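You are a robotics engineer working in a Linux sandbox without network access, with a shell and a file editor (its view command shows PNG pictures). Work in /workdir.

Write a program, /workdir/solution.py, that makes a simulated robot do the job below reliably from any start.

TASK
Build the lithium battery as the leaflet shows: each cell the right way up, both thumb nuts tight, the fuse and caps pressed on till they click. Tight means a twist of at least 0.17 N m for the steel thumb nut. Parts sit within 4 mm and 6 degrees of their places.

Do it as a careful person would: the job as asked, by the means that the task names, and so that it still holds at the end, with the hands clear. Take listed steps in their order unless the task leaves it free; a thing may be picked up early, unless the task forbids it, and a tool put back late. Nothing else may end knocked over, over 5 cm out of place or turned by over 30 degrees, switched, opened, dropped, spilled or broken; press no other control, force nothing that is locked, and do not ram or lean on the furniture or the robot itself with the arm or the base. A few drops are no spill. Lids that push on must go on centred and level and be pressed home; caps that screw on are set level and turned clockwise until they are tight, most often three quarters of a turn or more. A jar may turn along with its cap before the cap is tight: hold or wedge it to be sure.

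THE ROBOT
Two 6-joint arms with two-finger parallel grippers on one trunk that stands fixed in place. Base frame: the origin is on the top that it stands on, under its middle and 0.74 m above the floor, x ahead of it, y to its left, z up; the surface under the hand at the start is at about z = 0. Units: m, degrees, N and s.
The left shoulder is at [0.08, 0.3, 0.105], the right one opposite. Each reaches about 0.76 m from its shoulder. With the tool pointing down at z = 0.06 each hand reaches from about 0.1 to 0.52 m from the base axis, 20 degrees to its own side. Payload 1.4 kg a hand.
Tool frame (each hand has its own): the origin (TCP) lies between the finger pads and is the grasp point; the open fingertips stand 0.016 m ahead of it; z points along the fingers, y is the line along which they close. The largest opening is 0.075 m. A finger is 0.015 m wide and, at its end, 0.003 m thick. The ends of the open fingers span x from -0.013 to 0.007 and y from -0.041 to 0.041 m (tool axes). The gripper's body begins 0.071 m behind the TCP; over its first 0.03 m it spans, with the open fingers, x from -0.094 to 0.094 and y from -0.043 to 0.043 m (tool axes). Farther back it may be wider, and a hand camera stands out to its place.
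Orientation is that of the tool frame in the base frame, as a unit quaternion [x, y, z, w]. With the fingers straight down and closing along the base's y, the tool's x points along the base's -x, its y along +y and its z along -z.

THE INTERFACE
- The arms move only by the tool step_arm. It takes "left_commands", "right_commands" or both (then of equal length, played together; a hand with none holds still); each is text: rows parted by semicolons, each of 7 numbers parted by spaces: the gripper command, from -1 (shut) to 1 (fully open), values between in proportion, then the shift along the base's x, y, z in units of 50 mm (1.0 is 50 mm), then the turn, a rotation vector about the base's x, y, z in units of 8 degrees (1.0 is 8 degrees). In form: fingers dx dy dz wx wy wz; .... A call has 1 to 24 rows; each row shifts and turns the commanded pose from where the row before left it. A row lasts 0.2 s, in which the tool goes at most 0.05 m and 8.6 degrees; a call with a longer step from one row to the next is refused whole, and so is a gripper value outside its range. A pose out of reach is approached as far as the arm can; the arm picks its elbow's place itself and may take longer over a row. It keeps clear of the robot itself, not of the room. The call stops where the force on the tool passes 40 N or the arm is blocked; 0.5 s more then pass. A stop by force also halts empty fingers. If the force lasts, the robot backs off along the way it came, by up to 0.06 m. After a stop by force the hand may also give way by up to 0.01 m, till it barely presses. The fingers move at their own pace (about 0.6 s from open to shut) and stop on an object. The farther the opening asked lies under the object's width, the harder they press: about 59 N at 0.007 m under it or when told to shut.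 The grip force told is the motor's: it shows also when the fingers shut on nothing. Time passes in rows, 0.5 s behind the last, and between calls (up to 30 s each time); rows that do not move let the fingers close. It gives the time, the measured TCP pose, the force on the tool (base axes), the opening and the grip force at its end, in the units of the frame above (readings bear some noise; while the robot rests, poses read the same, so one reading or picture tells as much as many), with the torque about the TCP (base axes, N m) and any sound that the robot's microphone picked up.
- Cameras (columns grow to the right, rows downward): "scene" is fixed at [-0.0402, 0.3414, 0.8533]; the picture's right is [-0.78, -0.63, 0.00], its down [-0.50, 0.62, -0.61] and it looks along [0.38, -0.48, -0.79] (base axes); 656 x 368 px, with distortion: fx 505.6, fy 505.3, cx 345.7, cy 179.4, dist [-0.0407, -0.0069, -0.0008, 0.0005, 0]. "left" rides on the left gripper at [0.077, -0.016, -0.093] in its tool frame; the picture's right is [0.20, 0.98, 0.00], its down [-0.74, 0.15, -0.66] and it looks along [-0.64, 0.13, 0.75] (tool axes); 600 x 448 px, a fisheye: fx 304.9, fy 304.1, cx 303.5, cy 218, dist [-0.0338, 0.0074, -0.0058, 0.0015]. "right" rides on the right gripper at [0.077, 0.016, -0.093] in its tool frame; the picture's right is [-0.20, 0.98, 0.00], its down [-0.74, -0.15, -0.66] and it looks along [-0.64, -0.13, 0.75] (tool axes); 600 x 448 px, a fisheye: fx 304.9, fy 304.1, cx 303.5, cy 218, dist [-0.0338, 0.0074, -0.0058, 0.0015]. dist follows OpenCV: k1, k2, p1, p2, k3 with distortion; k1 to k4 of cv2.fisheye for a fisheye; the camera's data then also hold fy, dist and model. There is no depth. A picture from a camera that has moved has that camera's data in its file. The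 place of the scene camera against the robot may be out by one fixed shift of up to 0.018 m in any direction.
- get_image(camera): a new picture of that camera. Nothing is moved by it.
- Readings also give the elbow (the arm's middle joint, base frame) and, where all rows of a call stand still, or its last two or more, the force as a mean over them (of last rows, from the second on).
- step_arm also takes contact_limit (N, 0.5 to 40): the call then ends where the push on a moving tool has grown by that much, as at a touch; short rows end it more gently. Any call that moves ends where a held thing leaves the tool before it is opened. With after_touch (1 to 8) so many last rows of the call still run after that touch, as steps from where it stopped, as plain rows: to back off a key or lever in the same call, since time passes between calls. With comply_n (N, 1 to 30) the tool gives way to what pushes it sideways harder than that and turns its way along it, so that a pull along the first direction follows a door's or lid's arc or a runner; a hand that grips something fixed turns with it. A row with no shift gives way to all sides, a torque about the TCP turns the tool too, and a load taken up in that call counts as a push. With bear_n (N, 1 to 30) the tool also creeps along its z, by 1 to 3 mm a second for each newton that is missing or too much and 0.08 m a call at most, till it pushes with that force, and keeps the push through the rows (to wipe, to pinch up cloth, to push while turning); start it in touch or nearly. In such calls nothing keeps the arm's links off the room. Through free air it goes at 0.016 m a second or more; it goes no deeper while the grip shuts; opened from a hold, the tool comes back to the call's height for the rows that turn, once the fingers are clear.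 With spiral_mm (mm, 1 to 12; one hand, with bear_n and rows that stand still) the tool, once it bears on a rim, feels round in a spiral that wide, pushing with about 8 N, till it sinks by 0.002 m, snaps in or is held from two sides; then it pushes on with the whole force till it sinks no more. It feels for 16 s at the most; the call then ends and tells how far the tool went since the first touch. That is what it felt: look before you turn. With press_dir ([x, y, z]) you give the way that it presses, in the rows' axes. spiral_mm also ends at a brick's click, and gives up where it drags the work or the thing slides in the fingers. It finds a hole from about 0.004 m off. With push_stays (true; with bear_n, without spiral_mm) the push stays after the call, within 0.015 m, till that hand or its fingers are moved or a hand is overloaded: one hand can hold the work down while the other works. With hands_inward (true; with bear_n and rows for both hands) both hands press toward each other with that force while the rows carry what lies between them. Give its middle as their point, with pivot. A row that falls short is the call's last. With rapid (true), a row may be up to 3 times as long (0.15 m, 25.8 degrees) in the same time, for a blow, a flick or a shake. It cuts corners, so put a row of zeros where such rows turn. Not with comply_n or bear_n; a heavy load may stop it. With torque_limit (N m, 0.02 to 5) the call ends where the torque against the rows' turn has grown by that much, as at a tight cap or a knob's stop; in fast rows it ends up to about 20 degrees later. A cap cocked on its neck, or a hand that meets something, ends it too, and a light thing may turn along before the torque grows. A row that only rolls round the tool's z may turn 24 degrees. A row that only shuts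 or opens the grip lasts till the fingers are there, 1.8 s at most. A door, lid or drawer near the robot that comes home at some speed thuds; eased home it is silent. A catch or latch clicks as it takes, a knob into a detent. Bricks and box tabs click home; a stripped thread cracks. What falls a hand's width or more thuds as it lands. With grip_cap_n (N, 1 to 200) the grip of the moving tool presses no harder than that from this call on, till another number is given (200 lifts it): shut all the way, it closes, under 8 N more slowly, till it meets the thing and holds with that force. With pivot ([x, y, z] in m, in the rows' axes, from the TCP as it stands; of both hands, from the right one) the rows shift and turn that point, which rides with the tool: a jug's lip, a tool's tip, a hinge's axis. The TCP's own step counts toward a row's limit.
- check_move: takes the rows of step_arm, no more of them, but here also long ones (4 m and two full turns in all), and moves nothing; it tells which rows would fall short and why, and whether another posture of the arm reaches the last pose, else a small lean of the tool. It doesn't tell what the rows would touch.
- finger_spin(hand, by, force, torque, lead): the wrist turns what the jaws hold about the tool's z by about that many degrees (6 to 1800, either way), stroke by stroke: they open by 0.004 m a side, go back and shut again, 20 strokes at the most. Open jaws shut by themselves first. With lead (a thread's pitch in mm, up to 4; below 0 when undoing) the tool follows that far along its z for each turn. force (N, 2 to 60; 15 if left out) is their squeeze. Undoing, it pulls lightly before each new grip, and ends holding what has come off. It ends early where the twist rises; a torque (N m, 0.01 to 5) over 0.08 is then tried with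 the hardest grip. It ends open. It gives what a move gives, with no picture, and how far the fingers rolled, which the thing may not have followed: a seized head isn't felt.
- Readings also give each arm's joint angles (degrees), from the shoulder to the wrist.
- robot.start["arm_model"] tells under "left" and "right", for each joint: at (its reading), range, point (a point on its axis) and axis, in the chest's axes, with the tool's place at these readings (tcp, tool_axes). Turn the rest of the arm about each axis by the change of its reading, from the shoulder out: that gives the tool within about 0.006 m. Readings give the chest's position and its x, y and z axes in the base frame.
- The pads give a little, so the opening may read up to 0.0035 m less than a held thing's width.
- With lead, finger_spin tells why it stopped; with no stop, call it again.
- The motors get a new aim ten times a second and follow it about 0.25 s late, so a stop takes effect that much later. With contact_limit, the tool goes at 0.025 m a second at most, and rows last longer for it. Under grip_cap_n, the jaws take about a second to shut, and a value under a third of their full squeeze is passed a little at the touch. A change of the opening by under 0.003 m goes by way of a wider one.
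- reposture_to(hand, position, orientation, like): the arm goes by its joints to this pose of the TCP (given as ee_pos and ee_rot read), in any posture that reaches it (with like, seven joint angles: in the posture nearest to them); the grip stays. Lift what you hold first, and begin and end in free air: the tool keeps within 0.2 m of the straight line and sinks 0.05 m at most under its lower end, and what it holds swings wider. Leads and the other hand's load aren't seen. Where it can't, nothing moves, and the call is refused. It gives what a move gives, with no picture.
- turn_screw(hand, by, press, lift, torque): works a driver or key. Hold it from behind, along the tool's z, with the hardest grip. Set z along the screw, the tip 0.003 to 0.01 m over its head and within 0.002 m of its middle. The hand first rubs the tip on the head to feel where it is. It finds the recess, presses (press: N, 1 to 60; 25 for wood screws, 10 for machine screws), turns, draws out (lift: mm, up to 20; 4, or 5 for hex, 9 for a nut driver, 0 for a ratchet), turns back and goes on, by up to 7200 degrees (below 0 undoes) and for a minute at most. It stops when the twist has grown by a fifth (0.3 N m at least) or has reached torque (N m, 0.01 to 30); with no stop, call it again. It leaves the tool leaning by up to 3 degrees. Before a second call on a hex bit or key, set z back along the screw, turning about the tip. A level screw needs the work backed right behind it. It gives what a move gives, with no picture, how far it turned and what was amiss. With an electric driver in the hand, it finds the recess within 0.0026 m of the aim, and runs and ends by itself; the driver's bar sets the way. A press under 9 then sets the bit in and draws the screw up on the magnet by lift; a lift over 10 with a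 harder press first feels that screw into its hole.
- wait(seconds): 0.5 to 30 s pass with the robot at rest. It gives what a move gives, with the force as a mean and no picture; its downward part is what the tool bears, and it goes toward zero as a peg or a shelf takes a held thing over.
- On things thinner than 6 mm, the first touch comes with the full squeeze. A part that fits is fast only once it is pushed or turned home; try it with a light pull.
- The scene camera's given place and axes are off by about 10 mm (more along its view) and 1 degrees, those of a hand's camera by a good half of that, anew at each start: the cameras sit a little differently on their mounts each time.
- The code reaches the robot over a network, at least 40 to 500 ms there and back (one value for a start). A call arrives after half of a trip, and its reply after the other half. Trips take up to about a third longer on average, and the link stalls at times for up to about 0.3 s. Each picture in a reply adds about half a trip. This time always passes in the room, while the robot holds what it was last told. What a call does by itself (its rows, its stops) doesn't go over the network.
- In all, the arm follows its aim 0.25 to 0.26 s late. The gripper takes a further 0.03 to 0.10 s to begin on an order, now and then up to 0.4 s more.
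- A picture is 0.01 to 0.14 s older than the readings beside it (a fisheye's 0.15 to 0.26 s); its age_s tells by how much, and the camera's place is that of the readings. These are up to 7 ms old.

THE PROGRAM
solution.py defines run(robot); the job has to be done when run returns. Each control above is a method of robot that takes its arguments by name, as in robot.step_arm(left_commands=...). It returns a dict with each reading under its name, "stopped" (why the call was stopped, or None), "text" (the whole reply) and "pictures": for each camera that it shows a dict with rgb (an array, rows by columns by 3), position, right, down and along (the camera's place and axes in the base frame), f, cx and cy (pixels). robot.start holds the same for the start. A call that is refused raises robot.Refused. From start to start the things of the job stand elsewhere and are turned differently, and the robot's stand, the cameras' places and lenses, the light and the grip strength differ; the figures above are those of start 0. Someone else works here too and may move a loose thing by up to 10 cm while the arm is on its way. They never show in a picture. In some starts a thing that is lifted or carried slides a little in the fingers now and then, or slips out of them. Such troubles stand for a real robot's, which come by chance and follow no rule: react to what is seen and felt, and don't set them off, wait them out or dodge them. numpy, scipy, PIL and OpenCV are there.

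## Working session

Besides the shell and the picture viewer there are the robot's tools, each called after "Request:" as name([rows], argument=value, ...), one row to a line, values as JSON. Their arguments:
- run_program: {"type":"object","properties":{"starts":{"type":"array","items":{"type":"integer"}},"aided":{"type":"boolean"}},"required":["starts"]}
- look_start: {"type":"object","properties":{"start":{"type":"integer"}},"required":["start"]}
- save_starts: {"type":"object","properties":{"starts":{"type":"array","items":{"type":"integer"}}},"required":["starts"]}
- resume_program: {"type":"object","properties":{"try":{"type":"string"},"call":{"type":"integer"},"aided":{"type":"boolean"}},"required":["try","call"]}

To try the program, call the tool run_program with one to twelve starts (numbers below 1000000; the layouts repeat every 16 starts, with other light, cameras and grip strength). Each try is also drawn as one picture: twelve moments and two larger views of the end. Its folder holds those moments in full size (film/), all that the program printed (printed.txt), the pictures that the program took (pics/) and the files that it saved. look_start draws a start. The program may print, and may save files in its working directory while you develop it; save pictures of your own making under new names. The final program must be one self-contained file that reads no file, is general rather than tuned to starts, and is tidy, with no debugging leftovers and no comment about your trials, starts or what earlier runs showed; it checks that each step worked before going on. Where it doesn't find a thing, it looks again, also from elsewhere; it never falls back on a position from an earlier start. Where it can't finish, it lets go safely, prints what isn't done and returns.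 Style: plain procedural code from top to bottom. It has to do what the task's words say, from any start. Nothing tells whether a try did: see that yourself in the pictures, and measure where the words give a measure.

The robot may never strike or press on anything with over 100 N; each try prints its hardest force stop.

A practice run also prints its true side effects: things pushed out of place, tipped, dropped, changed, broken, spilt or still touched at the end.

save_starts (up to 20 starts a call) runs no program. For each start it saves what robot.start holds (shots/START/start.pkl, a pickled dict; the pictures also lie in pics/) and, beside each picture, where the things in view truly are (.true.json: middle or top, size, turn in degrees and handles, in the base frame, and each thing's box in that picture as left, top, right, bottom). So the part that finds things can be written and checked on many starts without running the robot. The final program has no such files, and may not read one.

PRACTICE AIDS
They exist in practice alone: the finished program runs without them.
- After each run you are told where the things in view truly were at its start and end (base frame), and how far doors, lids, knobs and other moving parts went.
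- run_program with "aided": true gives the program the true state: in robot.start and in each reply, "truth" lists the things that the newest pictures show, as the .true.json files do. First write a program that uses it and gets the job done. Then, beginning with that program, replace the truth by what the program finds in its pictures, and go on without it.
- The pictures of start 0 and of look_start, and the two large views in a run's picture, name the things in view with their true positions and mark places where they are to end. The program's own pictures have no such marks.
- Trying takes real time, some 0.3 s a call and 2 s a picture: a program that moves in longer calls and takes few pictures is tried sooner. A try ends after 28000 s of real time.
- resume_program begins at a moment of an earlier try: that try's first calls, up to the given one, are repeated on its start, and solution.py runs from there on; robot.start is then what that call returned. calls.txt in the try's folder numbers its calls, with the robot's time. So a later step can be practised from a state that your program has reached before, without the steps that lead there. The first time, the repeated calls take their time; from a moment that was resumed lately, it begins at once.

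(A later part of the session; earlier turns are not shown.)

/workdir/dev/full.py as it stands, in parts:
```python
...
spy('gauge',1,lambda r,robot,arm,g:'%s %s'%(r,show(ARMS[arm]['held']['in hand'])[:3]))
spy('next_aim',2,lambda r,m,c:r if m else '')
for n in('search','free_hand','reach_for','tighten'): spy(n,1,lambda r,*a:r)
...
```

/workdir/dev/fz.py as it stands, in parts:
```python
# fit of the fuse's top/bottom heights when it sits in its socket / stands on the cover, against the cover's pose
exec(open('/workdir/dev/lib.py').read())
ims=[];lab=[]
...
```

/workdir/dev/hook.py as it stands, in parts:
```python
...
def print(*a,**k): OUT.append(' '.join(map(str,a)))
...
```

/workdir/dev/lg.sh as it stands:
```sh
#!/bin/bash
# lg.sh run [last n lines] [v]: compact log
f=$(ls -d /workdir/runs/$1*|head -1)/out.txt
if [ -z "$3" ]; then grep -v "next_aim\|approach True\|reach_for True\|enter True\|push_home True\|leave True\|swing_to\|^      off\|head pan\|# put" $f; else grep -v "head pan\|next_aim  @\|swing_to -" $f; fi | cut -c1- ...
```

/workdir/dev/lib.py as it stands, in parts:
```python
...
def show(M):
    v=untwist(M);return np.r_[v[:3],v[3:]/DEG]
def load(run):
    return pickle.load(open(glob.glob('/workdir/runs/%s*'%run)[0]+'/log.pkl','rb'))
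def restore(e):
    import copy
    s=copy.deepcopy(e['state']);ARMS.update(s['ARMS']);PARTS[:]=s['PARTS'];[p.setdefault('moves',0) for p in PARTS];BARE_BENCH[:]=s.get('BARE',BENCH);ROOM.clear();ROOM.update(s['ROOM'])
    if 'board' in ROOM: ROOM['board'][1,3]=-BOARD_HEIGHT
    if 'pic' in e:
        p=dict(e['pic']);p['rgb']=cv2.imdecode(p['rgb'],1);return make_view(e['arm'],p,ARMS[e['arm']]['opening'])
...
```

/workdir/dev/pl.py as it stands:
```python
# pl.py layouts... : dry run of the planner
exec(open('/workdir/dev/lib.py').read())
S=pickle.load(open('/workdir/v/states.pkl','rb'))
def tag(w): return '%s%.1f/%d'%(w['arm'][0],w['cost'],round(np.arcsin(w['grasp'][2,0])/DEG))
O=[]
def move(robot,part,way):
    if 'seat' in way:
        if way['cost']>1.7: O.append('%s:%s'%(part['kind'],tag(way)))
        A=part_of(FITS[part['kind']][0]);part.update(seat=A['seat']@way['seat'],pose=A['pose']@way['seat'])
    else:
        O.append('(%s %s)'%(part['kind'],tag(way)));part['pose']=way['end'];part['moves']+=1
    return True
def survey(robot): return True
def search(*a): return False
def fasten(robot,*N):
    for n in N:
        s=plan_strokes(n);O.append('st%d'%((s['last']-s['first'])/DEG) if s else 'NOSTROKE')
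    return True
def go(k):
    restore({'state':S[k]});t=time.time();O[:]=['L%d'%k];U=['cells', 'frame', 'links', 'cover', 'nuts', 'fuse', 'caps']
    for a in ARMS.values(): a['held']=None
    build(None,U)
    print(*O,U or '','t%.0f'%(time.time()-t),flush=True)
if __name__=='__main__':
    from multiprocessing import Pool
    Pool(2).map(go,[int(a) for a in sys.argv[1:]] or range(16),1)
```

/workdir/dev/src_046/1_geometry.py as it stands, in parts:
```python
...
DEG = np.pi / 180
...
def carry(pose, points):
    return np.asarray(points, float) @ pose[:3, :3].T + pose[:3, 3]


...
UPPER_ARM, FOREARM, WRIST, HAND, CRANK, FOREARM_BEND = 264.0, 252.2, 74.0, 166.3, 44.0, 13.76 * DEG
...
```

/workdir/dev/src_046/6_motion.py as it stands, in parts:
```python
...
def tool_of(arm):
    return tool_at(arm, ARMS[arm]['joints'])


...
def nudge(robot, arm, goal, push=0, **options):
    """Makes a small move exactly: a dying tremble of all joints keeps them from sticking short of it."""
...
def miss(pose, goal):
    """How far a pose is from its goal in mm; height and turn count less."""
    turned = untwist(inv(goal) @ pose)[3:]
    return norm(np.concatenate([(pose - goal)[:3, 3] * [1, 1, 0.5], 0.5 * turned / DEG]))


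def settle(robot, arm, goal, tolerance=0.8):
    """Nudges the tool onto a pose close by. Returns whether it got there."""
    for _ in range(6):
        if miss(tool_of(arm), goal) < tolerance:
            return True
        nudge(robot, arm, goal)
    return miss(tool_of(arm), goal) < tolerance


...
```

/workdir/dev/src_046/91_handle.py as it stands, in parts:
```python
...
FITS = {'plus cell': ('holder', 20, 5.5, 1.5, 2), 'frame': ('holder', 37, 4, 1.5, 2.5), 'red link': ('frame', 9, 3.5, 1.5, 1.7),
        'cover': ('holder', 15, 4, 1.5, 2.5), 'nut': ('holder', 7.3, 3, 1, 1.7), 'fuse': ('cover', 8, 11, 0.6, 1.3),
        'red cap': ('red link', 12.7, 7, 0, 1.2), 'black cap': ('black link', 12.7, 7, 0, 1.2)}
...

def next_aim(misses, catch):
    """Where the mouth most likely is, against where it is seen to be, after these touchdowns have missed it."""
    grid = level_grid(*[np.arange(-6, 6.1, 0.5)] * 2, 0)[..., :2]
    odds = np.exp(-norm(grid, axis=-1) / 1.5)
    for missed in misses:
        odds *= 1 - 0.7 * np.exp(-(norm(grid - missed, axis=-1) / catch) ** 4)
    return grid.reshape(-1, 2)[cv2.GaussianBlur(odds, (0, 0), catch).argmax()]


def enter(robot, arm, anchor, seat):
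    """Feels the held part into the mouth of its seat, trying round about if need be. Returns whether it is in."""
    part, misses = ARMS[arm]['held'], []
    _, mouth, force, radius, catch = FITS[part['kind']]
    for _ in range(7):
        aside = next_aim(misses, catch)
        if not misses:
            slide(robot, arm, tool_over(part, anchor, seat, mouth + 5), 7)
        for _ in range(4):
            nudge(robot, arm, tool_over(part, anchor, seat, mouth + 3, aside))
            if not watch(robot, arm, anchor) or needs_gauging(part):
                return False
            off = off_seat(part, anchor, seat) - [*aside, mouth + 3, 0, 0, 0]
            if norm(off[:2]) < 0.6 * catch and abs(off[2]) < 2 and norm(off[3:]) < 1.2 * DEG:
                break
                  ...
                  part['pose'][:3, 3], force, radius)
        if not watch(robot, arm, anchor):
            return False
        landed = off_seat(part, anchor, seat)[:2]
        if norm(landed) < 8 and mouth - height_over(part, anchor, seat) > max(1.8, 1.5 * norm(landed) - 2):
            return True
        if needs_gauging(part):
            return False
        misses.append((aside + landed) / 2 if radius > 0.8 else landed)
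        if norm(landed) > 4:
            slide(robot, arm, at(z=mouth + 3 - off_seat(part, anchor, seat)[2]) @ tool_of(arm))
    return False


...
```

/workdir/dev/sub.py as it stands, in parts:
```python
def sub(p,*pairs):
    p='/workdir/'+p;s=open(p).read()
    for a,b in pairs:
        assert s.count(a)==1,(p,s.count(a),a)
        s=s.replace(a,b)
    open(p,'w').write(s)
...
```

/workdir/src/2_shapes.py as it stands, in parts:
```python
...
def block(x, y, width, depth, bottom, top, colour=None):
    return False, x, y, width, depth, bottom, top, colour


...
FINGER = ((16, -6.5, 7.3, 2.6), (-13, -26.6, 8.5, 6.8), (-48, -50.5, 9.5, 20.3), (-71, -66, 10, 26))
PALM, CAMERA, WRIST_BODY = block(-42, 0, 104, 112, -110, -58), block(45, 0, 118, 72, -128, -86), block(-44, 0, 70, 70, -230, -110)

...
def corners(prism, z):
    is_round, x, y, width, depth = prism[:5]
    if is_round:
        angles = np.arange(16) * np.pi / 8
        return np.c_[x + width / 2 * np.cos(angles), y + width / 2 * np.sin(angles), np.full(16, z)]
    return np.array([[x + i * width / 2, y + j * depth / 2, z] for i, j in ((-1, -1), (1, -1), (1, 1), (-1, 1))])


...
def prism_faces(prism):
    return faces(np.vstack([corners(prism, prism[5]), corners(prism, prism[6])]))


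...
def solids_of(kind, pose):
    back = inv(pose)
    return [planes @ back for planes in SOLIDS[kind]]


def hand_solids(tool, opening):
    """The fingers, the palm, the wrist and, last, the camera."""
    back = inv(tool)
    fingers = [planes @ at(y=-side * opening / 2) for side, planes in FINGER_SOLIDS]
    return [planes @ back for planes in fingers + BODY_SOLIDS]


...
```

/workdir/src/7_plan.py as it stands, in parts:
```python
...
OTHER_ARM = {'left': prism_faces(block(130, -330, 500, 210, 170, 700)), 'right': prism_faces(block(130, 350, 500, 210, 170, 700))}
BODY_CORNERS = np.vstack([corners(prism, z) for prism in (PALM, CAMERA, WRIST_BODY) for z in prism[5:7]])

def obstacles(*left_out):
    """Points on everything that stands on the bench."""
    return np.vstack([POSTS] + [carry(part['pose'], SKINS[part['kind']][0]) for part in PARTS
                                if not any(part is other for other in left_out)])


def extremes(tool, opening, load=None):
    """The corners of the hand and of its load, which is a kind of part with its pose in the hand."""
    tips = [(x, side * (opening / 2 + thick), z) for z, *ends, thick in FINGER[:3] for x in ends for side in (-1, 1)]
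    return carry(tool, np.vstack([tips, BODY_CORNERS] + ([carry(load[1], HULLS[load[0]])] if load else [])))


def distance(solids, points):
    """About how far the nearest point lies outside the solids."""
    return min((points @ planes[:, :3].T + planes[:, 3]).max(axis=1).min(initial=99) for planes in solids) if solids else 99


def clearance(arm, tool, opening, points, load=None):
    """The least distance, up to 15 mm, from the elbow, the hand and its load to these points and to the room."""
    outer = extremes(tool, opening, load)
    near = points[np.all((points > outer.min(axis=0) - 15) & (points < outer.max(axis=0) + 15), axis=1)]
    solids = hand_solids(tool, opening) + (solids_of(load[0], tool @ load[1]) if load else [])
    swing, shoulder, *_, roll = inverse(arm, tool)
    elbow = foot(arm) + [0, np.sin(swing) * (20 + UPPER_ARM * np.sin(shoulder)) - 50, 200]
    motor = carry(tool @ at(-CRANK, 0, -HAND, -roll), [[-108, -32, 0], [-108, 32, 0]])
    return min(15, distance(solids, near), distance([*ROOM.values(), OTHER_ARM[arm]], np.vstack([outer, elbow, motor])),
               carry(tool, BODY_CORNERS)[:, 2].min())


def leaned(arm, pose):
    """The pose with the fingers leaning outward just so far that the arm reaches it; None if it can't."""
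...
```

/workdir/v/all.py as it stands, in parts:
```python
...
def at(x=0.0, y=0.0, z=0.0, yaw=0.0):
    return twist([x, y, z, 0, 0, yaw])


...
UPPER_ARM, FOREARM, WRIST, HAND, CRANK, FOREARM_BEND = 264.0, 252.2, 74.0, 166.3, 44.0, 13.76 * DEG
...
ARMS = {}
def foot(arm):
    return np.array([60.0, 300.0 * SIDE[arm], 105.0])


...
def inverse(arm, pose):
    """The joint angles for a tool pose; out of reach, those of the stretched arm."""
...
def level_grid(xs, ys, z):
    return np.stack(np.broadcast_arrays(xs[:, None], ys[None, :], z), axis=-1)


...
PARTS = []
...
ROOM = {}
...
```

```bash
cd /workdir; export OMP_NUM_THREADS=1; python3 - <<'E'
exec(open('dev/sub.py').read())
sub('src/91_handle.py',
('''def next_aim(misses, catch):
    """Where the mouth most likely is, against where it is seen to be, after these touchdowns have missed it."""
    grid = level_grid(*[np.arange(-6, 6.1, 0.5)] * 2, 0)[..., :2]
    odds = np.exp(-norm(grid, axis=-1) / 1.5)
''','''def next_aim(misses, catch, eye):
    """Where the mouth most likely is, against where it is seen to be, after these touchdowns have missed it.

    What is seen is least certain along the line of sight from the eye.
    """
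    grid, (x, y) = level_grid(*[np.arange(-6, 6.1, 0.5)] * 2, 0)[..., :2], eye / norm(eye)
    odds = np.exp(-np.hypot(grid @ [x, y] / 2, grid @ [-y, x] / 1.2))
'''),
('''    part, misses = ARMS[arm]['held'], []
    _, mouth, force, radius, catch = FITS[part['kind']]
    for _ in range(7):
        aside = next_aim(misses, catch)
''','''    part, misses, drift = ARMS[arm]['held'], [], np.zeros(2)
    _, mouth, force, radius, catch = FITS[part['kind']]
    eye = (inv(anchor['pose'] @ seat) @ tool_of(arm) @ ARMS[arm]['mount'])[:2, 3]
    for _ in range(7):
        aside = next_aim(misses, catch, eye) - drift
'''),
('''        misses.append((aside + landed) / 2 if radius > 0.8 else landed)
''','''        misses.append((aside + drift + landed) / 2 if radius > 0.8 else landed)
        drift = 0.6 * drift + 0.4 * np.clip(landed - aside, -2, 2)
'''))
sub('src/6_motion.py',
('''    """Nudges the tool onto a pose close by. Returns whether it got there."""
    for _ in range(6):
        if miss(tool_of(arm), goal) < tolerance:
            return True
        nudge(robot, arm, goal)
''','''    """Nudges the tool onto a pose close by, unless something holds it well off. Returns whether it got there."""
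    for attempt in range(6):
        off = miss(tool_of(arm), goal)
        if off < tolerance or (attempt > 1 and off > 4):
            break
        nudge(robot, arm, goal)
'''))
sub('dev/full.py',("lambda r,m,c:r if m else ''","lambda r,m,c,e:r if m else ''"))
exec(open('/workdir/dev/lib.py').read())
for catch in (1.2,1.3,1.7,2,2.5):
    m=[]
    for i in range(7): m.append(next_aim(m,catch,np.array([0.,-50])))
    print(catch,np.array(m).tolist())
E
grep -n "settle(" src/*.py; cat src/92_nuts.py
```

```text
1.2 [[0.0, 0.0], [0.0, 1.5], [0.0, -1.5], [-1.0, 0.0], [1.5, 0.0], [0.0, -3.0], [0.0, 3.0]]
1.3 [[0.0, 0.0], [0.0, -1.5], [0.0, 1.5], [-1.5, 0.0], [1.5, 0.0], [0.0, -3.0], [0.0, 3.0]]
1.7 [[0.0, 0.0], [0.0, -1.5], [0.0, 2.0], [-1.5, 0.5], [1.5, 0.5], [0.0, -3.0], [0.0, 3.5]]
2 [[0.0, 0.0], [0.0, -1.5], [0.0, 2.0], [0.0, -3.5], [-2.0, 0.5], [2.0, 0.5], [0.0, 4.0]]
2.5 [[0.0, 0.0], [0.0, -0.5], [0.0, 3.0], [0.0, -3.5], [-2.0, 1.0], [2.5, 1.0], [0.0, 6.0]]
src/6_motion.py:116:def settle(robot, arm, goal, tolerance=0.8):
src/91_handle.py:43:    return seen and (settle(robot, arm, goal, 1.0) or miss(tool_of(arm), goal) < 2.5)


# ---------------------------------------------------------------- turning the thumb nuts
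# Angles here count clockwise, seen from above.

# The light grip (N) slips on the nut before it can do harm. The twists (N m) are as read, with the wrist's friction.
LIGHT_GRIP, HARD_GRIP = 24, 200
SNUG, TIGHT = 0.17, 0.35
CLEAR_OF_NUT, TURN = 34, 2 * np.pi


def nut_pose(nut):
    """A nut halfway down its thread, where the fingers stay while it turns."""
    return level(nut['pose']) @ at(z=-2.5)


def plan_strokes(nut):
    """The arm, the grasp and the first and last angle of the longest stroke about the nut's rod; or None."""
    points, pose, best = obstacles(nut), nut_pose(nut), (20 * DEG, None)
    angles = np.arange(48) * 7.5 * DEG
    for (grasp, _, cost), arm in itertools.product(grasps_of('nut'), SIDE):
        tools = [pose @ at(yaw=-angle) @ grasp for angle in angles]
        free = [min(leeway(joints_for(arm, at(z=z) @ tool)) for z in (0, 6)) > 3 * DEG
                and clearance(arm, tool, CLEAR_OF_NUT, points) > 3 for tool in tools]
        count, first = max((np.argmin(np.append(np.roll(free, -first), False)), first) for first in range(48))
        if angles[count - 1] * (count > 0) - cost > best[0]:
            best = angles[count - 1] - cost, {'arm': arm, 'grasp': grasp, 'first': angles[first], 'last': angles[first] + angles[count - 1]}
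    return best[1]


def on_nut(nut, strokes, angle):
    return nut_pose(nut) @ at(yaw=-angle) @ strokes['grasp']


def angle_of(nut, strokes):
    """The angle at which the tool stands."""
    middle = (strokes['first'] + strokes['last']) / 2
    return middle - yaw_of(tool_of(strokes['arm']) @ inv(on_nut(nut, strokes, middle)))


def swing_to(robot, nut, strokes, angle, step=7.5 * DEG, **options):
    """Turns the tool about the rod."""
    start = angle_of(nut, strokes)
    angles = np.append(np.linspace(start, angle, int(abs(angle - start) / step) + 2)[1:], angle)
    return follow(robot, strokes['arm'], [joints_for(strokes['arm'], on_nut(nut, strokes, angle)) for angle in angles], **options)


def go_to_nut(robot, nut):
    """Puts open fingers round a nut on its rod. Returns the plan of the strokes, or None."""
    strokes = plan_strokes(nut)
    if strokes is None or not take_turn(robot, strokes['arm']):
        return None
    arm, middle = strokes['arm'], (strokes['first'] + strokes['last']) / 2
    ARMS[arm]['told opening'] = CLEAR_OF_NUT + 4
    for height in (30, 0):
        pose = leaned(arm, at(z=height) @ on_nut(nut, strokes, middle)) if height else on_nut(nut, strokes, middle)
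        if pose is None or not travel(robot, arm, pose) or not sight_stack(look(robot, arm)):
            return None
    return strokes


def grip_nut(robot, nut, strokes, angle, force):
    """Opens the fingers, turns them to an angle and shuts them again. Returns whether they hold the nut."""
    arm = strokes['arm']
    if ARMS[arm]['told opening'] < CLEAR_OF_NUT:
        set_fingers(robot, arm, CLEAR_OF_NUT)
    swing_to(robot, nut, strokes, angle)
    set_fingers(robot, arm, 0, grip_cap_n=force)
    return abs(ARMS[arm]['opening'] - 23) < 3


def run_nut(robot, nut, strokes, amount):
    """Runs a nut down by so much, or back if that is below zero. Returns whether it became snug on the way; None if it is missed."""
    start, end = (strokes['first'], strokes['last'])[::int(np.sign(amount))]
    while abs(amount) > DEG:
        if not grip_nut(robot, nut, strokes, start, LIGHT_GRIP if amount > 0 else HARD_GRIP):
            return None
        stroke = min(amount, end - start, key=abs)
        reply = swing_to(robot, nut, strokes, start + stroke, touching=True)
        if amount > 0 and (reply['stopped'] or reply[strokes['arm'] + '_wrist_torque'][2] > SNUG):
            return True
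        amount -= stroke
    return False


def tighten(robot, nut, strokes):
    """Turns a snug nut on in small steps until the twist is there twice running. Returns whether it is."""
    for _ in range(int(3 * TURN / (strokes['last'] - strokes['first']))):
        if not grip_nut(robot, nut, strokes, strokes['first'], HARD_GRIP):
            return False
        felt = 0
        for angle in np.arange(strokes['first'] + 5 * DEG, strokes['last'], 9 * DEG):
            before, felt = felt, swing_to(robot, nut, strokes, angle, 3 * DEG, touching=True)[strokes['arm'] + '_wrist_torque'][2]
            if min(before, felt) > TIGHT:
                return True
    return False


def leave_nut(robot, strokes):
    nudge(robot, strokes['arm'], tool_of(strokes['arm']), touching=True)
    set_fingers(robot, strokes['arm'], CLEAR_OF_NUT, grip_cap_n=HARD_GRIP)
    rise(robot, strokes['arm'])


def fasten(robot, first, second):
    """Tightens both nuts. Returns whether both are tight.

    The rods stand outside the cells, so one nut alone would tip the cover like a see-saw. The first nut therefore
    stops short of the cover, and the second is eased again before the first comes down.
    """
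    for nut, amounts, finish in ((first, [4.2], False), (second, [9, -0.55], False), (first, [5], True), (second, [], True)):
        strokes = go_to_nut(robot, nut)
        if strokes is None:
            return False
        done = all(run_nut(robot, nut, strokes, amount * TURN) is not None for amount in amounts)
        done = done and (not finish or tighten(robot, nut, strokes))
        leave_nut(robot, strokes)
        if not done:
            return False
    return True
```

```bash
cd /workdir; export OMP_NUM_THREADS=1; sed -i 's/cv2.GaussianBlur(odds, (0, 0), catch).argmax()/cv2.GaussianBlur(odds, (0, 0), catch, borderType=cv2.BORDER_CONSTANT).argmax()/' src/91_handle.py; grep -h -i -E "leant|blocked" runs/04[56]*/out.txt | cut -c1-220; grep -l -i -E "leant|blocked" runs/04[3-6]*/out.txt; sed -n 60,134p src/1_geometry.py; python3 - <<'E'
exec(open('/workdir/dev/lib.py').read())
L=load('046_start102')
for e in L:
    c=e['state']['calls']
    if 419<=c<=432:
        v=restore(e);j=ARMS['right']['joints'];t=tool_of('right')
        print(c,e['tag'],j/DEG,t[:3,3],'z',t[:3,2],'x',t[:3,0],'wrist',carry(t,[-CRANK,0,-HAND]))
print([(p['kind'],show(p['pose'])[[0,1,5]].round()) for p in PARTS if p['seat'] is None or p['kind']=='holder'],tool_of('left')[:3,3])
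E
```

```text
  TEXT@424 the right forearm leant on something, up to 11 N
  STOP@426 stopped in row 2 (right hand): the arm was blocked; the commanded pose is now the measured one
  TEXT@426 the right forearm leant on something, up to 14 N
runs/046_start102/out.txt
    """The level distance between two poses."""
    return norm(first[:2, 3] - second[:2, 3])


# ---------------------------------------------------------------- arms

SIDE = {'left': 1, 'right': -1}
UPPER_ARM, FOREARM, WRIST, HAND, CRANK, FOREARM_BEND = 264.0, 252.2, 74.0, 166.3, 44.0, 13.76 * DEG
LOWEST = np.array([-148, -88, 20, -88, -88, -118]) * DEG
HIGHEST = np.array([148, 118, 175, 88, 88, 118]) * DEG
DOWN = turn(y=np.pi)
OPEN = 75.0
GIVEN_MOUNT = {'right': twist([77.5, 16.1, -93.5, -29.51 * DEG, -36.21 * DEG, 96.79 * DEG])}
GIVEN_MOUNT['left'] = np.diag([1, -1, 1, 1]) @ GIVEN_MOUNT['right'] @ np.diag([-1, 1, 1, 1])

# For each arm: its calibration, its last command and reading, and what it holds.
ARMS = {}


def foot(arm):
    return np.array([60.0, 300.0 * SIDE[arm], 105.0])


def remoteness(pose):
    """How far a pose is from the nearer arm."""
    return min(norm(pose[:2, 3] - foot(arm)[:2]) for arm in SIDE)


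def forward(arm, joints):
    """The tool's pose at six joint angles."""
    pose = at(*foot(arm), joints[0]) @ twist([20, 0, 0, 0, joints[1], 0])
    pose = pose @ twist([0, 0, UPPER_ARM, 0, joints[2] - FOREARM_BEND, 0])
    pose = pose @ twist([0, 0, FOREARM, 0, joints[3] + FOREARM_BEND, 0])
    return pose @ twist([0, 0, WRIST, joints[4], 0, 0]) @ turn(z=joints[5]) @ at(CRANK, 0, HAND)


def inverse(arm, pose):
    """The joint angles for a tool pose; out of reach, those of the stretched arm."""
    wrist = carry(pose, [-CRANK, 0, -HAND]) - foot(arm)
    swing = np.arctan2(wrist[1], wrist[0])
    axes = turn(z=-swing)[:3, :3] @ pose[:3, :3]
    pitch = np.arctan2(axes[0, 2], axes[2, 2]) % (2 * np.pi)
    out = np.hypot(wrist[0], wrist[1]) - 20 - WRIST * np.sin(pitch)
    up = wrist[2] - WRIST * np.cos(pitch)
    elbow = np.arccos(np.clip((out ** 2 + up ** 2 - UPPER_ARM ** 2 - FOREARM ** 2) / (2 * UPPER_ARM * FOREARM), -1, 1))
    shoulder = np.arctan2(out, up) - np.arctan2(FOREARM * np.sin(elbow), UPPER_ARM + FOREARM * np.cos(elbow))
    elbow += FOREARM_BEND
    return np.array([swing, shoulder, elbow, pitch - shoulder - elbow,
                     -np.arcsin(np.clip(axes[1, 2], -1, 1)), np.arctan2(axes[1, 0], axes[1, 1])])


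def joint_errors(errors, joints):
    """True minus read joint angles: a fixed offset each, and the sag under the arm's weight."""
    wrist = 0.14 * np.sin(joints[1:4].sum())
    elbow = wrist + 0.48 * np.sin(joints[1] + joints[2] - FOREARM_BEND)
    shoulder = elbow + 0.79 * np.sin(joints[1])
    return errors[:6] + [0, errors[6] * shoulder, errors[7] * elbow, 0, 0, 0]


def tool_at(arm, joints):
    """Where the tool truly is when the joints read so."""
    return forward(arm, joints + joint_errors(ARMS[arm]['errors'], joints))


def joints_for(arm, pose):
    """What the joints read when the tool truly has this pose."""
    joints = inverse(arm, pose)
    return joints - joint_errors(ARMS[arm]['errors'], joints)


def leeway(joints):
    """How far the joints are from their limits; a nearly stretched elbow has little reach left to give and counts less."""
    bend = joints[2] - LOWEST[2]
    return min((joints - LOWEST).min(), (HIGHEST - joints).min(), bend * abs(bend) / (70 * DEG))

419 pick [ 47.98  -8.16 101.52  83.42 -36.81 -94.85] [173.07 -97.91 172.43] z [-0.41  0.39 -0.82] x [ 0.59 -0.57 -0.57] wrist [ 215.1  -138.49  334.23]
423 set_down [ 42.68  28.17 102.98  63.03 -44.39  59.05] [187.93  -2.8   63.4 ] z [-0.61  0.36 -0.7 ] x [-0.61  0.35  0.71] wrist [316.61 -77.99 149.3 ]
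425 set_down [ 42.79  28.75 104.14  57.88 -43.99  58.88] [193.62   1.9   50.53] z [-0.58  0.38 -0.72] x [-0.65  0.32  0.69] wrist [318.34 -75.66 140.1 ]
[('holder', array([ 382., -151.,  -86.])), ('frame', array([ 224., -369.,   73.])), ('cover', array([ 407., -389.,  -90.])), ('wide link', array([453.,  23., 122.])), ('black link', array([ 497., -209.,  -12.])), ('red link', array([ 561.,  123., -124.])), ('nut', array([212., -78.,   0.])), ('nut', array([270.,   9.,   0.])), ('black cap', array([ 195., -130.,   -0.])), ('red cap', array([ 286., -178.,    0.])), ('fuse', array([181.,   1., -30.]))] [234.33 370.46 201.59]
```

```bash
cd /workdir; export OMP_NUM_THREADS=1; python3 - <<'E'
exec(open('dev/sub.py').read())
sub('src/7_plan.py',
('''    outer = extremes(tool, opening, load)
    near = points[np.all((points > outer.min(axis=0) - 15) & (points < outer.max(axis=0) + 15), axis=1)]
    solids = hand_solids(tool, opening) + (solids_of(load[0], tool @ load[1]) if load else [])
    swing, shoulder, *_, roll = inverse(arm, tool)
    elbow = foot(arm) + [0, np.sin(swing) * (20 + UPPER_ARM * np.sin(shoulder)) - 50, 200]
    motor = carry(tool @ at(-CRANK, 0, -HAND, -roll), [[-108, -32, 0], [-108, 32, 0]])
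    return min(15, distance(solids, near), distance([*ROOM.values(), OTHER_ARM[arm]], np.vstack([outer, elbow, motor])),
''','''    swing, shoulder, *_, roll = inverse(arm, tool)
    wrist = tool @ at(-CRANK, 0, -HAND, -roll)
    elbow = foot(arm) + [0, np.sin(swing) * (20 + UPPER_ARM * np.sin(shoulder)) - 50, 200]
    outer = np.vstack([extremes(tool, opening, load), carry(wrist, corners(WRIST_MOTOR, 0))])
    near = points[np.all((points > outer.min(axis=0) - 15) & (points < outer.max(axis=0) + 15), axis=1)]
    solids = hand_solids(tool, opening) + [MOTOR_SOLID @ inv(wrist)] + (solids_of(load[0], tool @ load[1]) if load else [])
    return min(15, distance(solids, near), distance([*ROOM.values(), OTHER_ARM[arm]], np.vstack([outer, elbow])),
'''),
('''BODY_CORNERS = ''','''WRIST_MOTOR = block(-54, 0, 108, 64, -32, 32)
MOTOR_SOLID = prism_faces(WRIST_MOTOR)
BODY_CORNERS = '''))
sub('src/2_shapes.py',("block(-42, 0, 104, 112, -110, -58)","block(-43, 0, 106, 112, -110, -57)"))
exec(open('/workdir/dev/lib.py').read())
for d in sorted(glob.glob('/workdir/runs/046_start*')):
  L=pickle.load(open(d+'/log.pkl','rb'))
  for e in L:
    if 'pic' not in e or not e['state']['ROOM']: continue
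    e={k:v for k,v in e.items() if k!='pic'};restore(e);a=e['arm'];t=tool_of(a);w=t@at(-CRANK,0,-HAND,-ARMS[a]['joints'][5])
    if w[2,3]>190: continue
    dd=distance([MOTOR_SOLID@inv(w)],obstacles(ARMS[a]['held']))
    if dd<18: print(d[-3:],e['state']['calls'],e['tag'],'%.1f'%dd,w[:3,3])
E
```

```text
102 423 set_down -5.4 [316.61 -77.99 149.3 ]
102 425 set_down -7.3 [318.34 -75.66 140.1 ]
102 946 set_down 16.6 [121.49  -2.71 171.19]
102 978 set_down 14.5 [359.98  69.83 130.25]
102 997 reach_for 12.7 [328.72  51.13 172.56]
102 1036 reach_for 15.7 [355.04  70.17 132.88]
104 391 reach_for 13.2 [ 224.46 -147.25  154.37]
111 198 set_down -5.1 [ 81.04 -89.07 181.37]
```

```bash
cd /workdir; export OMP_NUM_THREADS=1; (time python3 dev/pl.py > v/pl.txt 2>&1) 2> v/pl.time & 
python3 - <<'E'
import cv2,glob,numpy as np
print(sorted(glob.glob('/workdir/runs/046_start104/film/*')))
im=cv2.imread('/workdir/runs/046_start104/film.png');print(im.shape)
E
```

```text
['/workdir/runs/046_start104/film/00_0s.png', '/workdir/runs/046_start104/film/01_73s.png', '/workdir/runs/046_start104/film/02_133s.png', '/workdir/runs/046_start104/film/03_221s.png', '/workdir/runs/046_start104/film/04_316s.png', '/workdir/runs/046_start104/film/05_495s.png', '/workdir/runs/046_start104/film/06_689s.png', '/workdir/runs/046_start104/film/07_1014s.png', '/workdir/runs/046_start104/film/08_1186s.png', '/workdir/runs/046_start104/film/09_1463s.png', '/workdir/runs/046_start104/film/10_1716s.png', '/workdir/runs/046_start104/film/11_2081s.png']
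(1000, 1280, 3)
```

View /workdir/runs/046_start104/film.png

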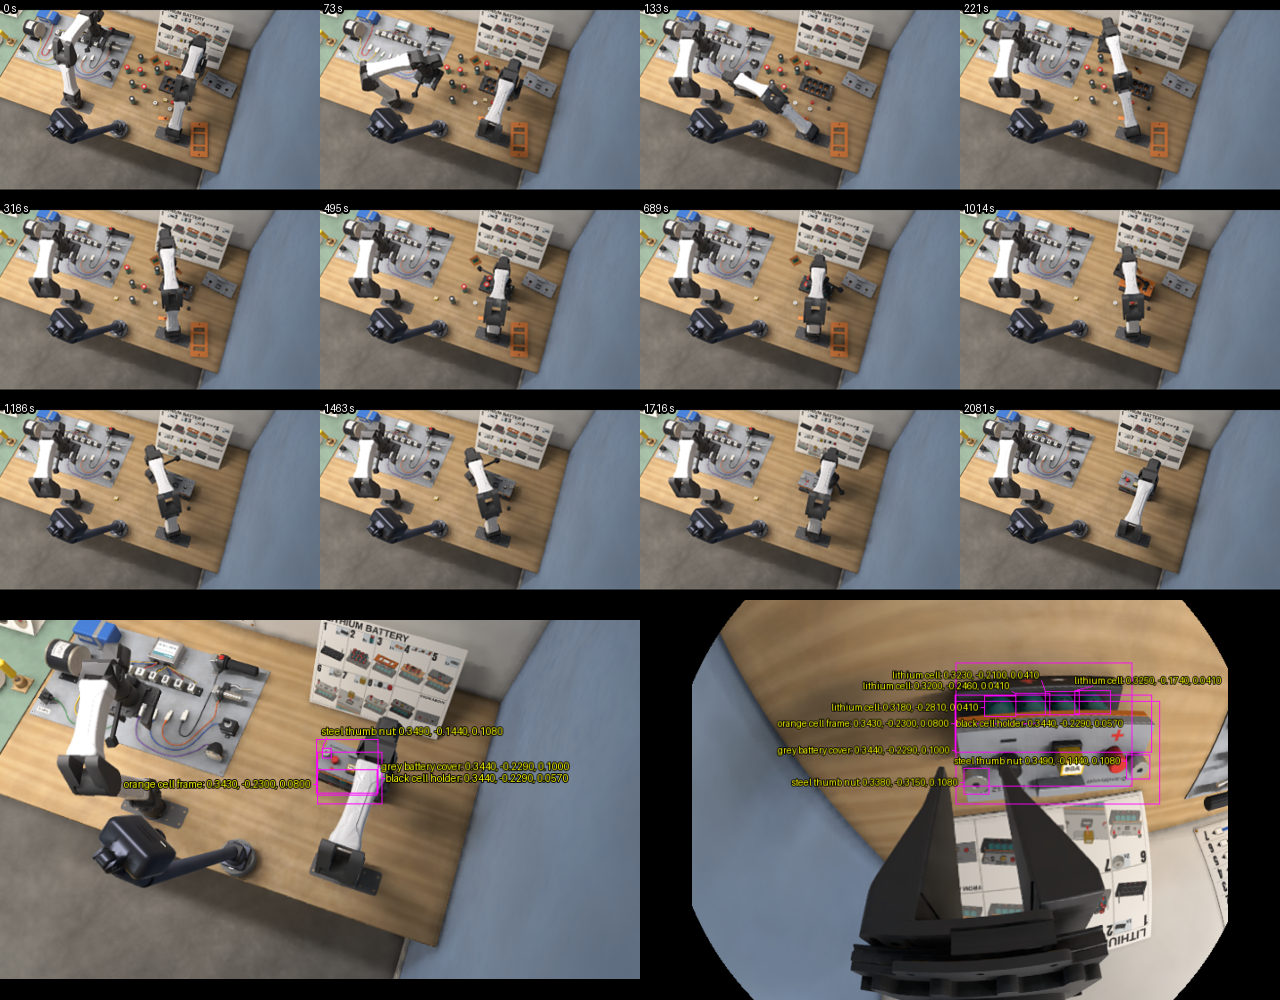

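```bash
cd /workdir; W=130 dev/lg.sh 046_start105 3000 v | sed -n '/begin frame/,/begin wide/p' | grep -v -E "^      off" | head -70; W=130 dev/lg.sh 046_start109 3000 v | awk '/@1[3-9][0-9]$|@2[0-3][0-9]$/' | grep -v -E "^      off"
```

```text
# begin frame call 283 pic 105 t 906 cpu 116
  reach_for True @291
  pick True frame right c1.56 tilt-16 w11.5 [  6.1   0.4   2.3   0.8 -28.1   0.2] @294
# put frame call 294 pic 109 t 934 cpu 119
  approach True @298
    height_over 44.8 [-0.  -1.6 39.4 -6.7 -0.3  0.1] @309
    next_aim [0. 1.] @309
    height_over 41.4 [-0.1  1.  36.4 -6.2  0.2  0.5] @319
    next_aim [ 2.  -0.5] @319
    height_over 40.1 [ 0.5  0.8 34.8 -6.4  0.4  0.3] @329
    next_aim [-2.5 -0.5] @329
    height_over 39.6 [ 0.5  1.  33.8 -6.7  0.5  0.4] @339
    next_aim [-0.5 -3. ] @339
    height_over 38.2 [ 0.1  0.8 32.5 -6.8  0.4  0.4] @349
    next_aim [0.5 3.5] @349
    height_over 40.6 [-0.9  1.2 33.6 -8.   0.6  0.3] @359
    next_aim [ 3. -2.] @359
    height_over 39.7 [-0.9  1.1 32.8 -8.   0.6  0.3] @369
  enter False @369
  approach True @376
    height_over 45.7 [-0.1 -2.3 39.6 -6.7 -0.7  0.1] @387
    next_aim [0. 1.] @387
    height_over 42.6 [-0.7  0.  37.5 -6.4 -0.2  0. ] @397
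    next_aim [1.5 1. ] @397
    height_over 39.5 [-0.7  1.4 34.5 -6.1 -0.3 -0. ] @407
    next_aim [ 2.5 -1. ] @407
    height_over 38.4 [-0.8  1.4 33.2 -6.1 -0.4  0.1] @417
    next_aim [-3.  -0.5] @417
    height_over 38.3 [-0.7  1.3 32.8 -6.9 -0.2  0.1] @427
    next_aim [ 2.5 -2. ] @427
    height_over 36.6 [-0.9  1.1 31.3 -6.9 -0.   0.1] @437
    next_aim [-2. -3.] @437
    height_over 35.7 [-0.9  0.9 30.2 -6.9  0.2  0.1] @447
  enter False @447
  approach True @454
    height_over 45.8 [-0.8 -2.9 39.6 -6.8 -0.7 -0.2] @465
    next_aim [0. 1.] @465
    height_over 42.4 [-0.9  0.6 37.3 -6.1 -0.3 -0.2] @475
    next_aim [1.5 0.5] @475
    height_over 38.6 [-0.7  1.4 34.  -5.9 -0.1 -0.1] @485
    next_aim [ 2.5 -1. ] @485
    height_over 38.1 [-0.8  1.5 33.1 -5.9 -0.3  0.1] @495
    next_aim [-3.  0.] @495
    height_over 35.0 [-0.9  0.9 30.3 -6.1 -0.1  0.1] @505
  enter True @505
    height_over 11.2 [-0.9  0.   4.7 -7.2  0.8  0. ] @507
    height_over 9.6 [-0.4 -0.2  3.1 -7.3  0.7  0.1] @509
    SLID [ 0.   0.8  0.3  6.7 -0.6 -0. ] z76 @511
    height_over 1.4 [ 0.   0.7  0.8 -0.6 -0.1  0.3] @511
  push_home True @511
  leave True @515
# begin wide link call 515 pic 216 t 1815 cpu 388
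  reach_for True @130
  pick True plus cell right c1.07 tilt-0 w31.1 [-2.3 -0.1 -2.4  0.  -0.3  0. ] @133
  approach True @139
    height_over 13.8 [ 1.  -0.8 13.6 -0.3 -0.7 -0. ] @150
  enter True @150
    height_over 5.0 [ 0.5  0.3  4.8  0.5 -0.7  0.4] @152
    height_over 4.6 [ 0.6  0.2  4.4  0.4 -0.8  0.6] @154
    height_over 4.3 [ 1.1  0.1  4.   0.5 -1.1  0.8] @156
    height_over 4.3 [ 1.1  0.1  4.   0.5 -1.1  0.8] @156
  push_home False @156
  approach True @163
    height_over 13.2 [ 1.  -0.9 12.9 -0.5 -0.8 -0.3] @174
  enter True @174
    height_over 4.2 [ 0.3  0.1  4.   0.2 -0.6  0.3] @176
    height_over 3.7 [ 0.9 -0.   3.4  0.3 -1.1  0.7] @178
    height_over 3.7 [ 0.8  0.   3.4  0.3 -1.1  0.9] @180
    height_over 3.7 [ 0.8  0.   3.4  0.3 -1.1  0.9] @180
  push_home False @180
  approach True @187
    height_over 12.9 [ 0.9 -0.9 12.6 -0.4 -0.8  0.3] @198
  enter True @198
    height_over 4.6 [ 0.1  0.4  4.4  0.4 -0.6  0.5] @200
    height_over 4.1 [ 0.5  0.2  3.9  0.4 -0.8  0.7] @202
    height_over 3.6 [ 0.8  0.1  3.4  0.3 -1.   0.9] @204
    height_over 3.6 [ 0.8  0.1  3.4  0.3 -1.   0.9] @204
  push_home False @204
  approach True @211
    height_over 11.8 [ 0.7 -0.9 11.6 -0.7 -0.4 -0. ] @222
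  enter True @222
    height_over 4.7 [-0.   0.3  4.6  0.3 -0.4  0.2] @224
    height_over 3.7 [ 0.7  0.   3.5  0.3 -0.7  0.7] @226
    height_over 3.5 [ 0.7  0.   3.2  0.2 -0.8  0.9] @228
  push_home True @228
  leave True @232
  reach_for True @239
```

```bash
cd /workdir; export OMP_NUM_THREADS=1; W=130 dev/lg.sh 046_start105 3000 v | sed -n '/begin frame/,/@320/p' | head -24; R=046 CROP=60,540,20,380 python3 dev/multi.py 3 0.42 105:290,294,296,309,369,511; cp v/a.png v/b.png;  R=046 CROP=150,450,90,330 python3 dev/multi.py 4 0.5 109:130,133,135,139,150,156,228,232
```

```text
# begin frame call 283 pic 105 t 906 cpu 116
  reach_for True @291
  pick True frame right c1.56 tilt-16 w11.5 [  6.1   0.4   2.3   0.8 -28.1   0.2] @294
# put frame call 294 pic 109 t 934 cpu 119
      off [ -3.   -6.7  91.8 -19.6  -2.6   0.1] F [-0.6 -0.2 -1.2] @296
      off [ -0.2  -4.1  45.8 -10.2  -1.    0. ] F [-0.2 -0.5 -0.9] @298
  approach True @298
      off [-0.3 -2.9 40.1 -7.2 -0.7  0.1] F [-2.3  0.  -1.6] @301
      off [-0.1 -2.7 40.  -7.1 -0.6  0. ] F [-1.5 -0.1 -1.8] @303
      off [ 0.1 -2.9 40.1 -7.1 -0.6  0.1] F [-1.1 -0.6 -1.9] @305
      off [-0.1 -1.6 39.3 -6.7 -0.3  0.1] F [-0.2  0.1 -0.1] @307
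      off [-0.  -1.6 39.4 -6.7 -0.3  0.1] F [-1.5 -0.4 -0.1] @309
    height_over 44.8 [-0.  -1.6 39.4 -6.7 -0.3  0.1] @309
    next_aim [0. 1.] @309
      off [-0.4  0.3 37.8 -6.3  0.2  0.5] F [ 3.   0.9 -0.2] @311
      off [-0.3  0.5 37.7 -6.3  0.3  0.4] F [ 1.1  0.2 -0.5] @313
      off [-0.2  0.7 37.4 -6.3  0.3  0.5] F [ 0.6 -0.6 -0.4] @315
      off [-0.2  0.9 36.3 -6.1  0.2  0.5] F [ 2.4 -0.8 -0.3] @317
      off [-0.1  1.  36.4 -6.2  0.2  0.5] F [ 2.3 -1.  -0.4] @319
    height_over 41.4 [-0.1  1.  36.4 -6.2  0.2  0.5] @319
    next_aim [ 2.  -0.5] @319
      off [-0.1  1.1 36.4 -6.2  0.2  0.5] F [ 2.2 -0.7  0.7] @321
      off [ 0.   1.1 36.4 -6.4  0.2  0.6] F [ 1.6 -0.3  0.1] @323
      off [ 0.1  0.8 34.8 -6.4  0.2  0.5] F [ 3.2 -1.  -0.4] @325
```

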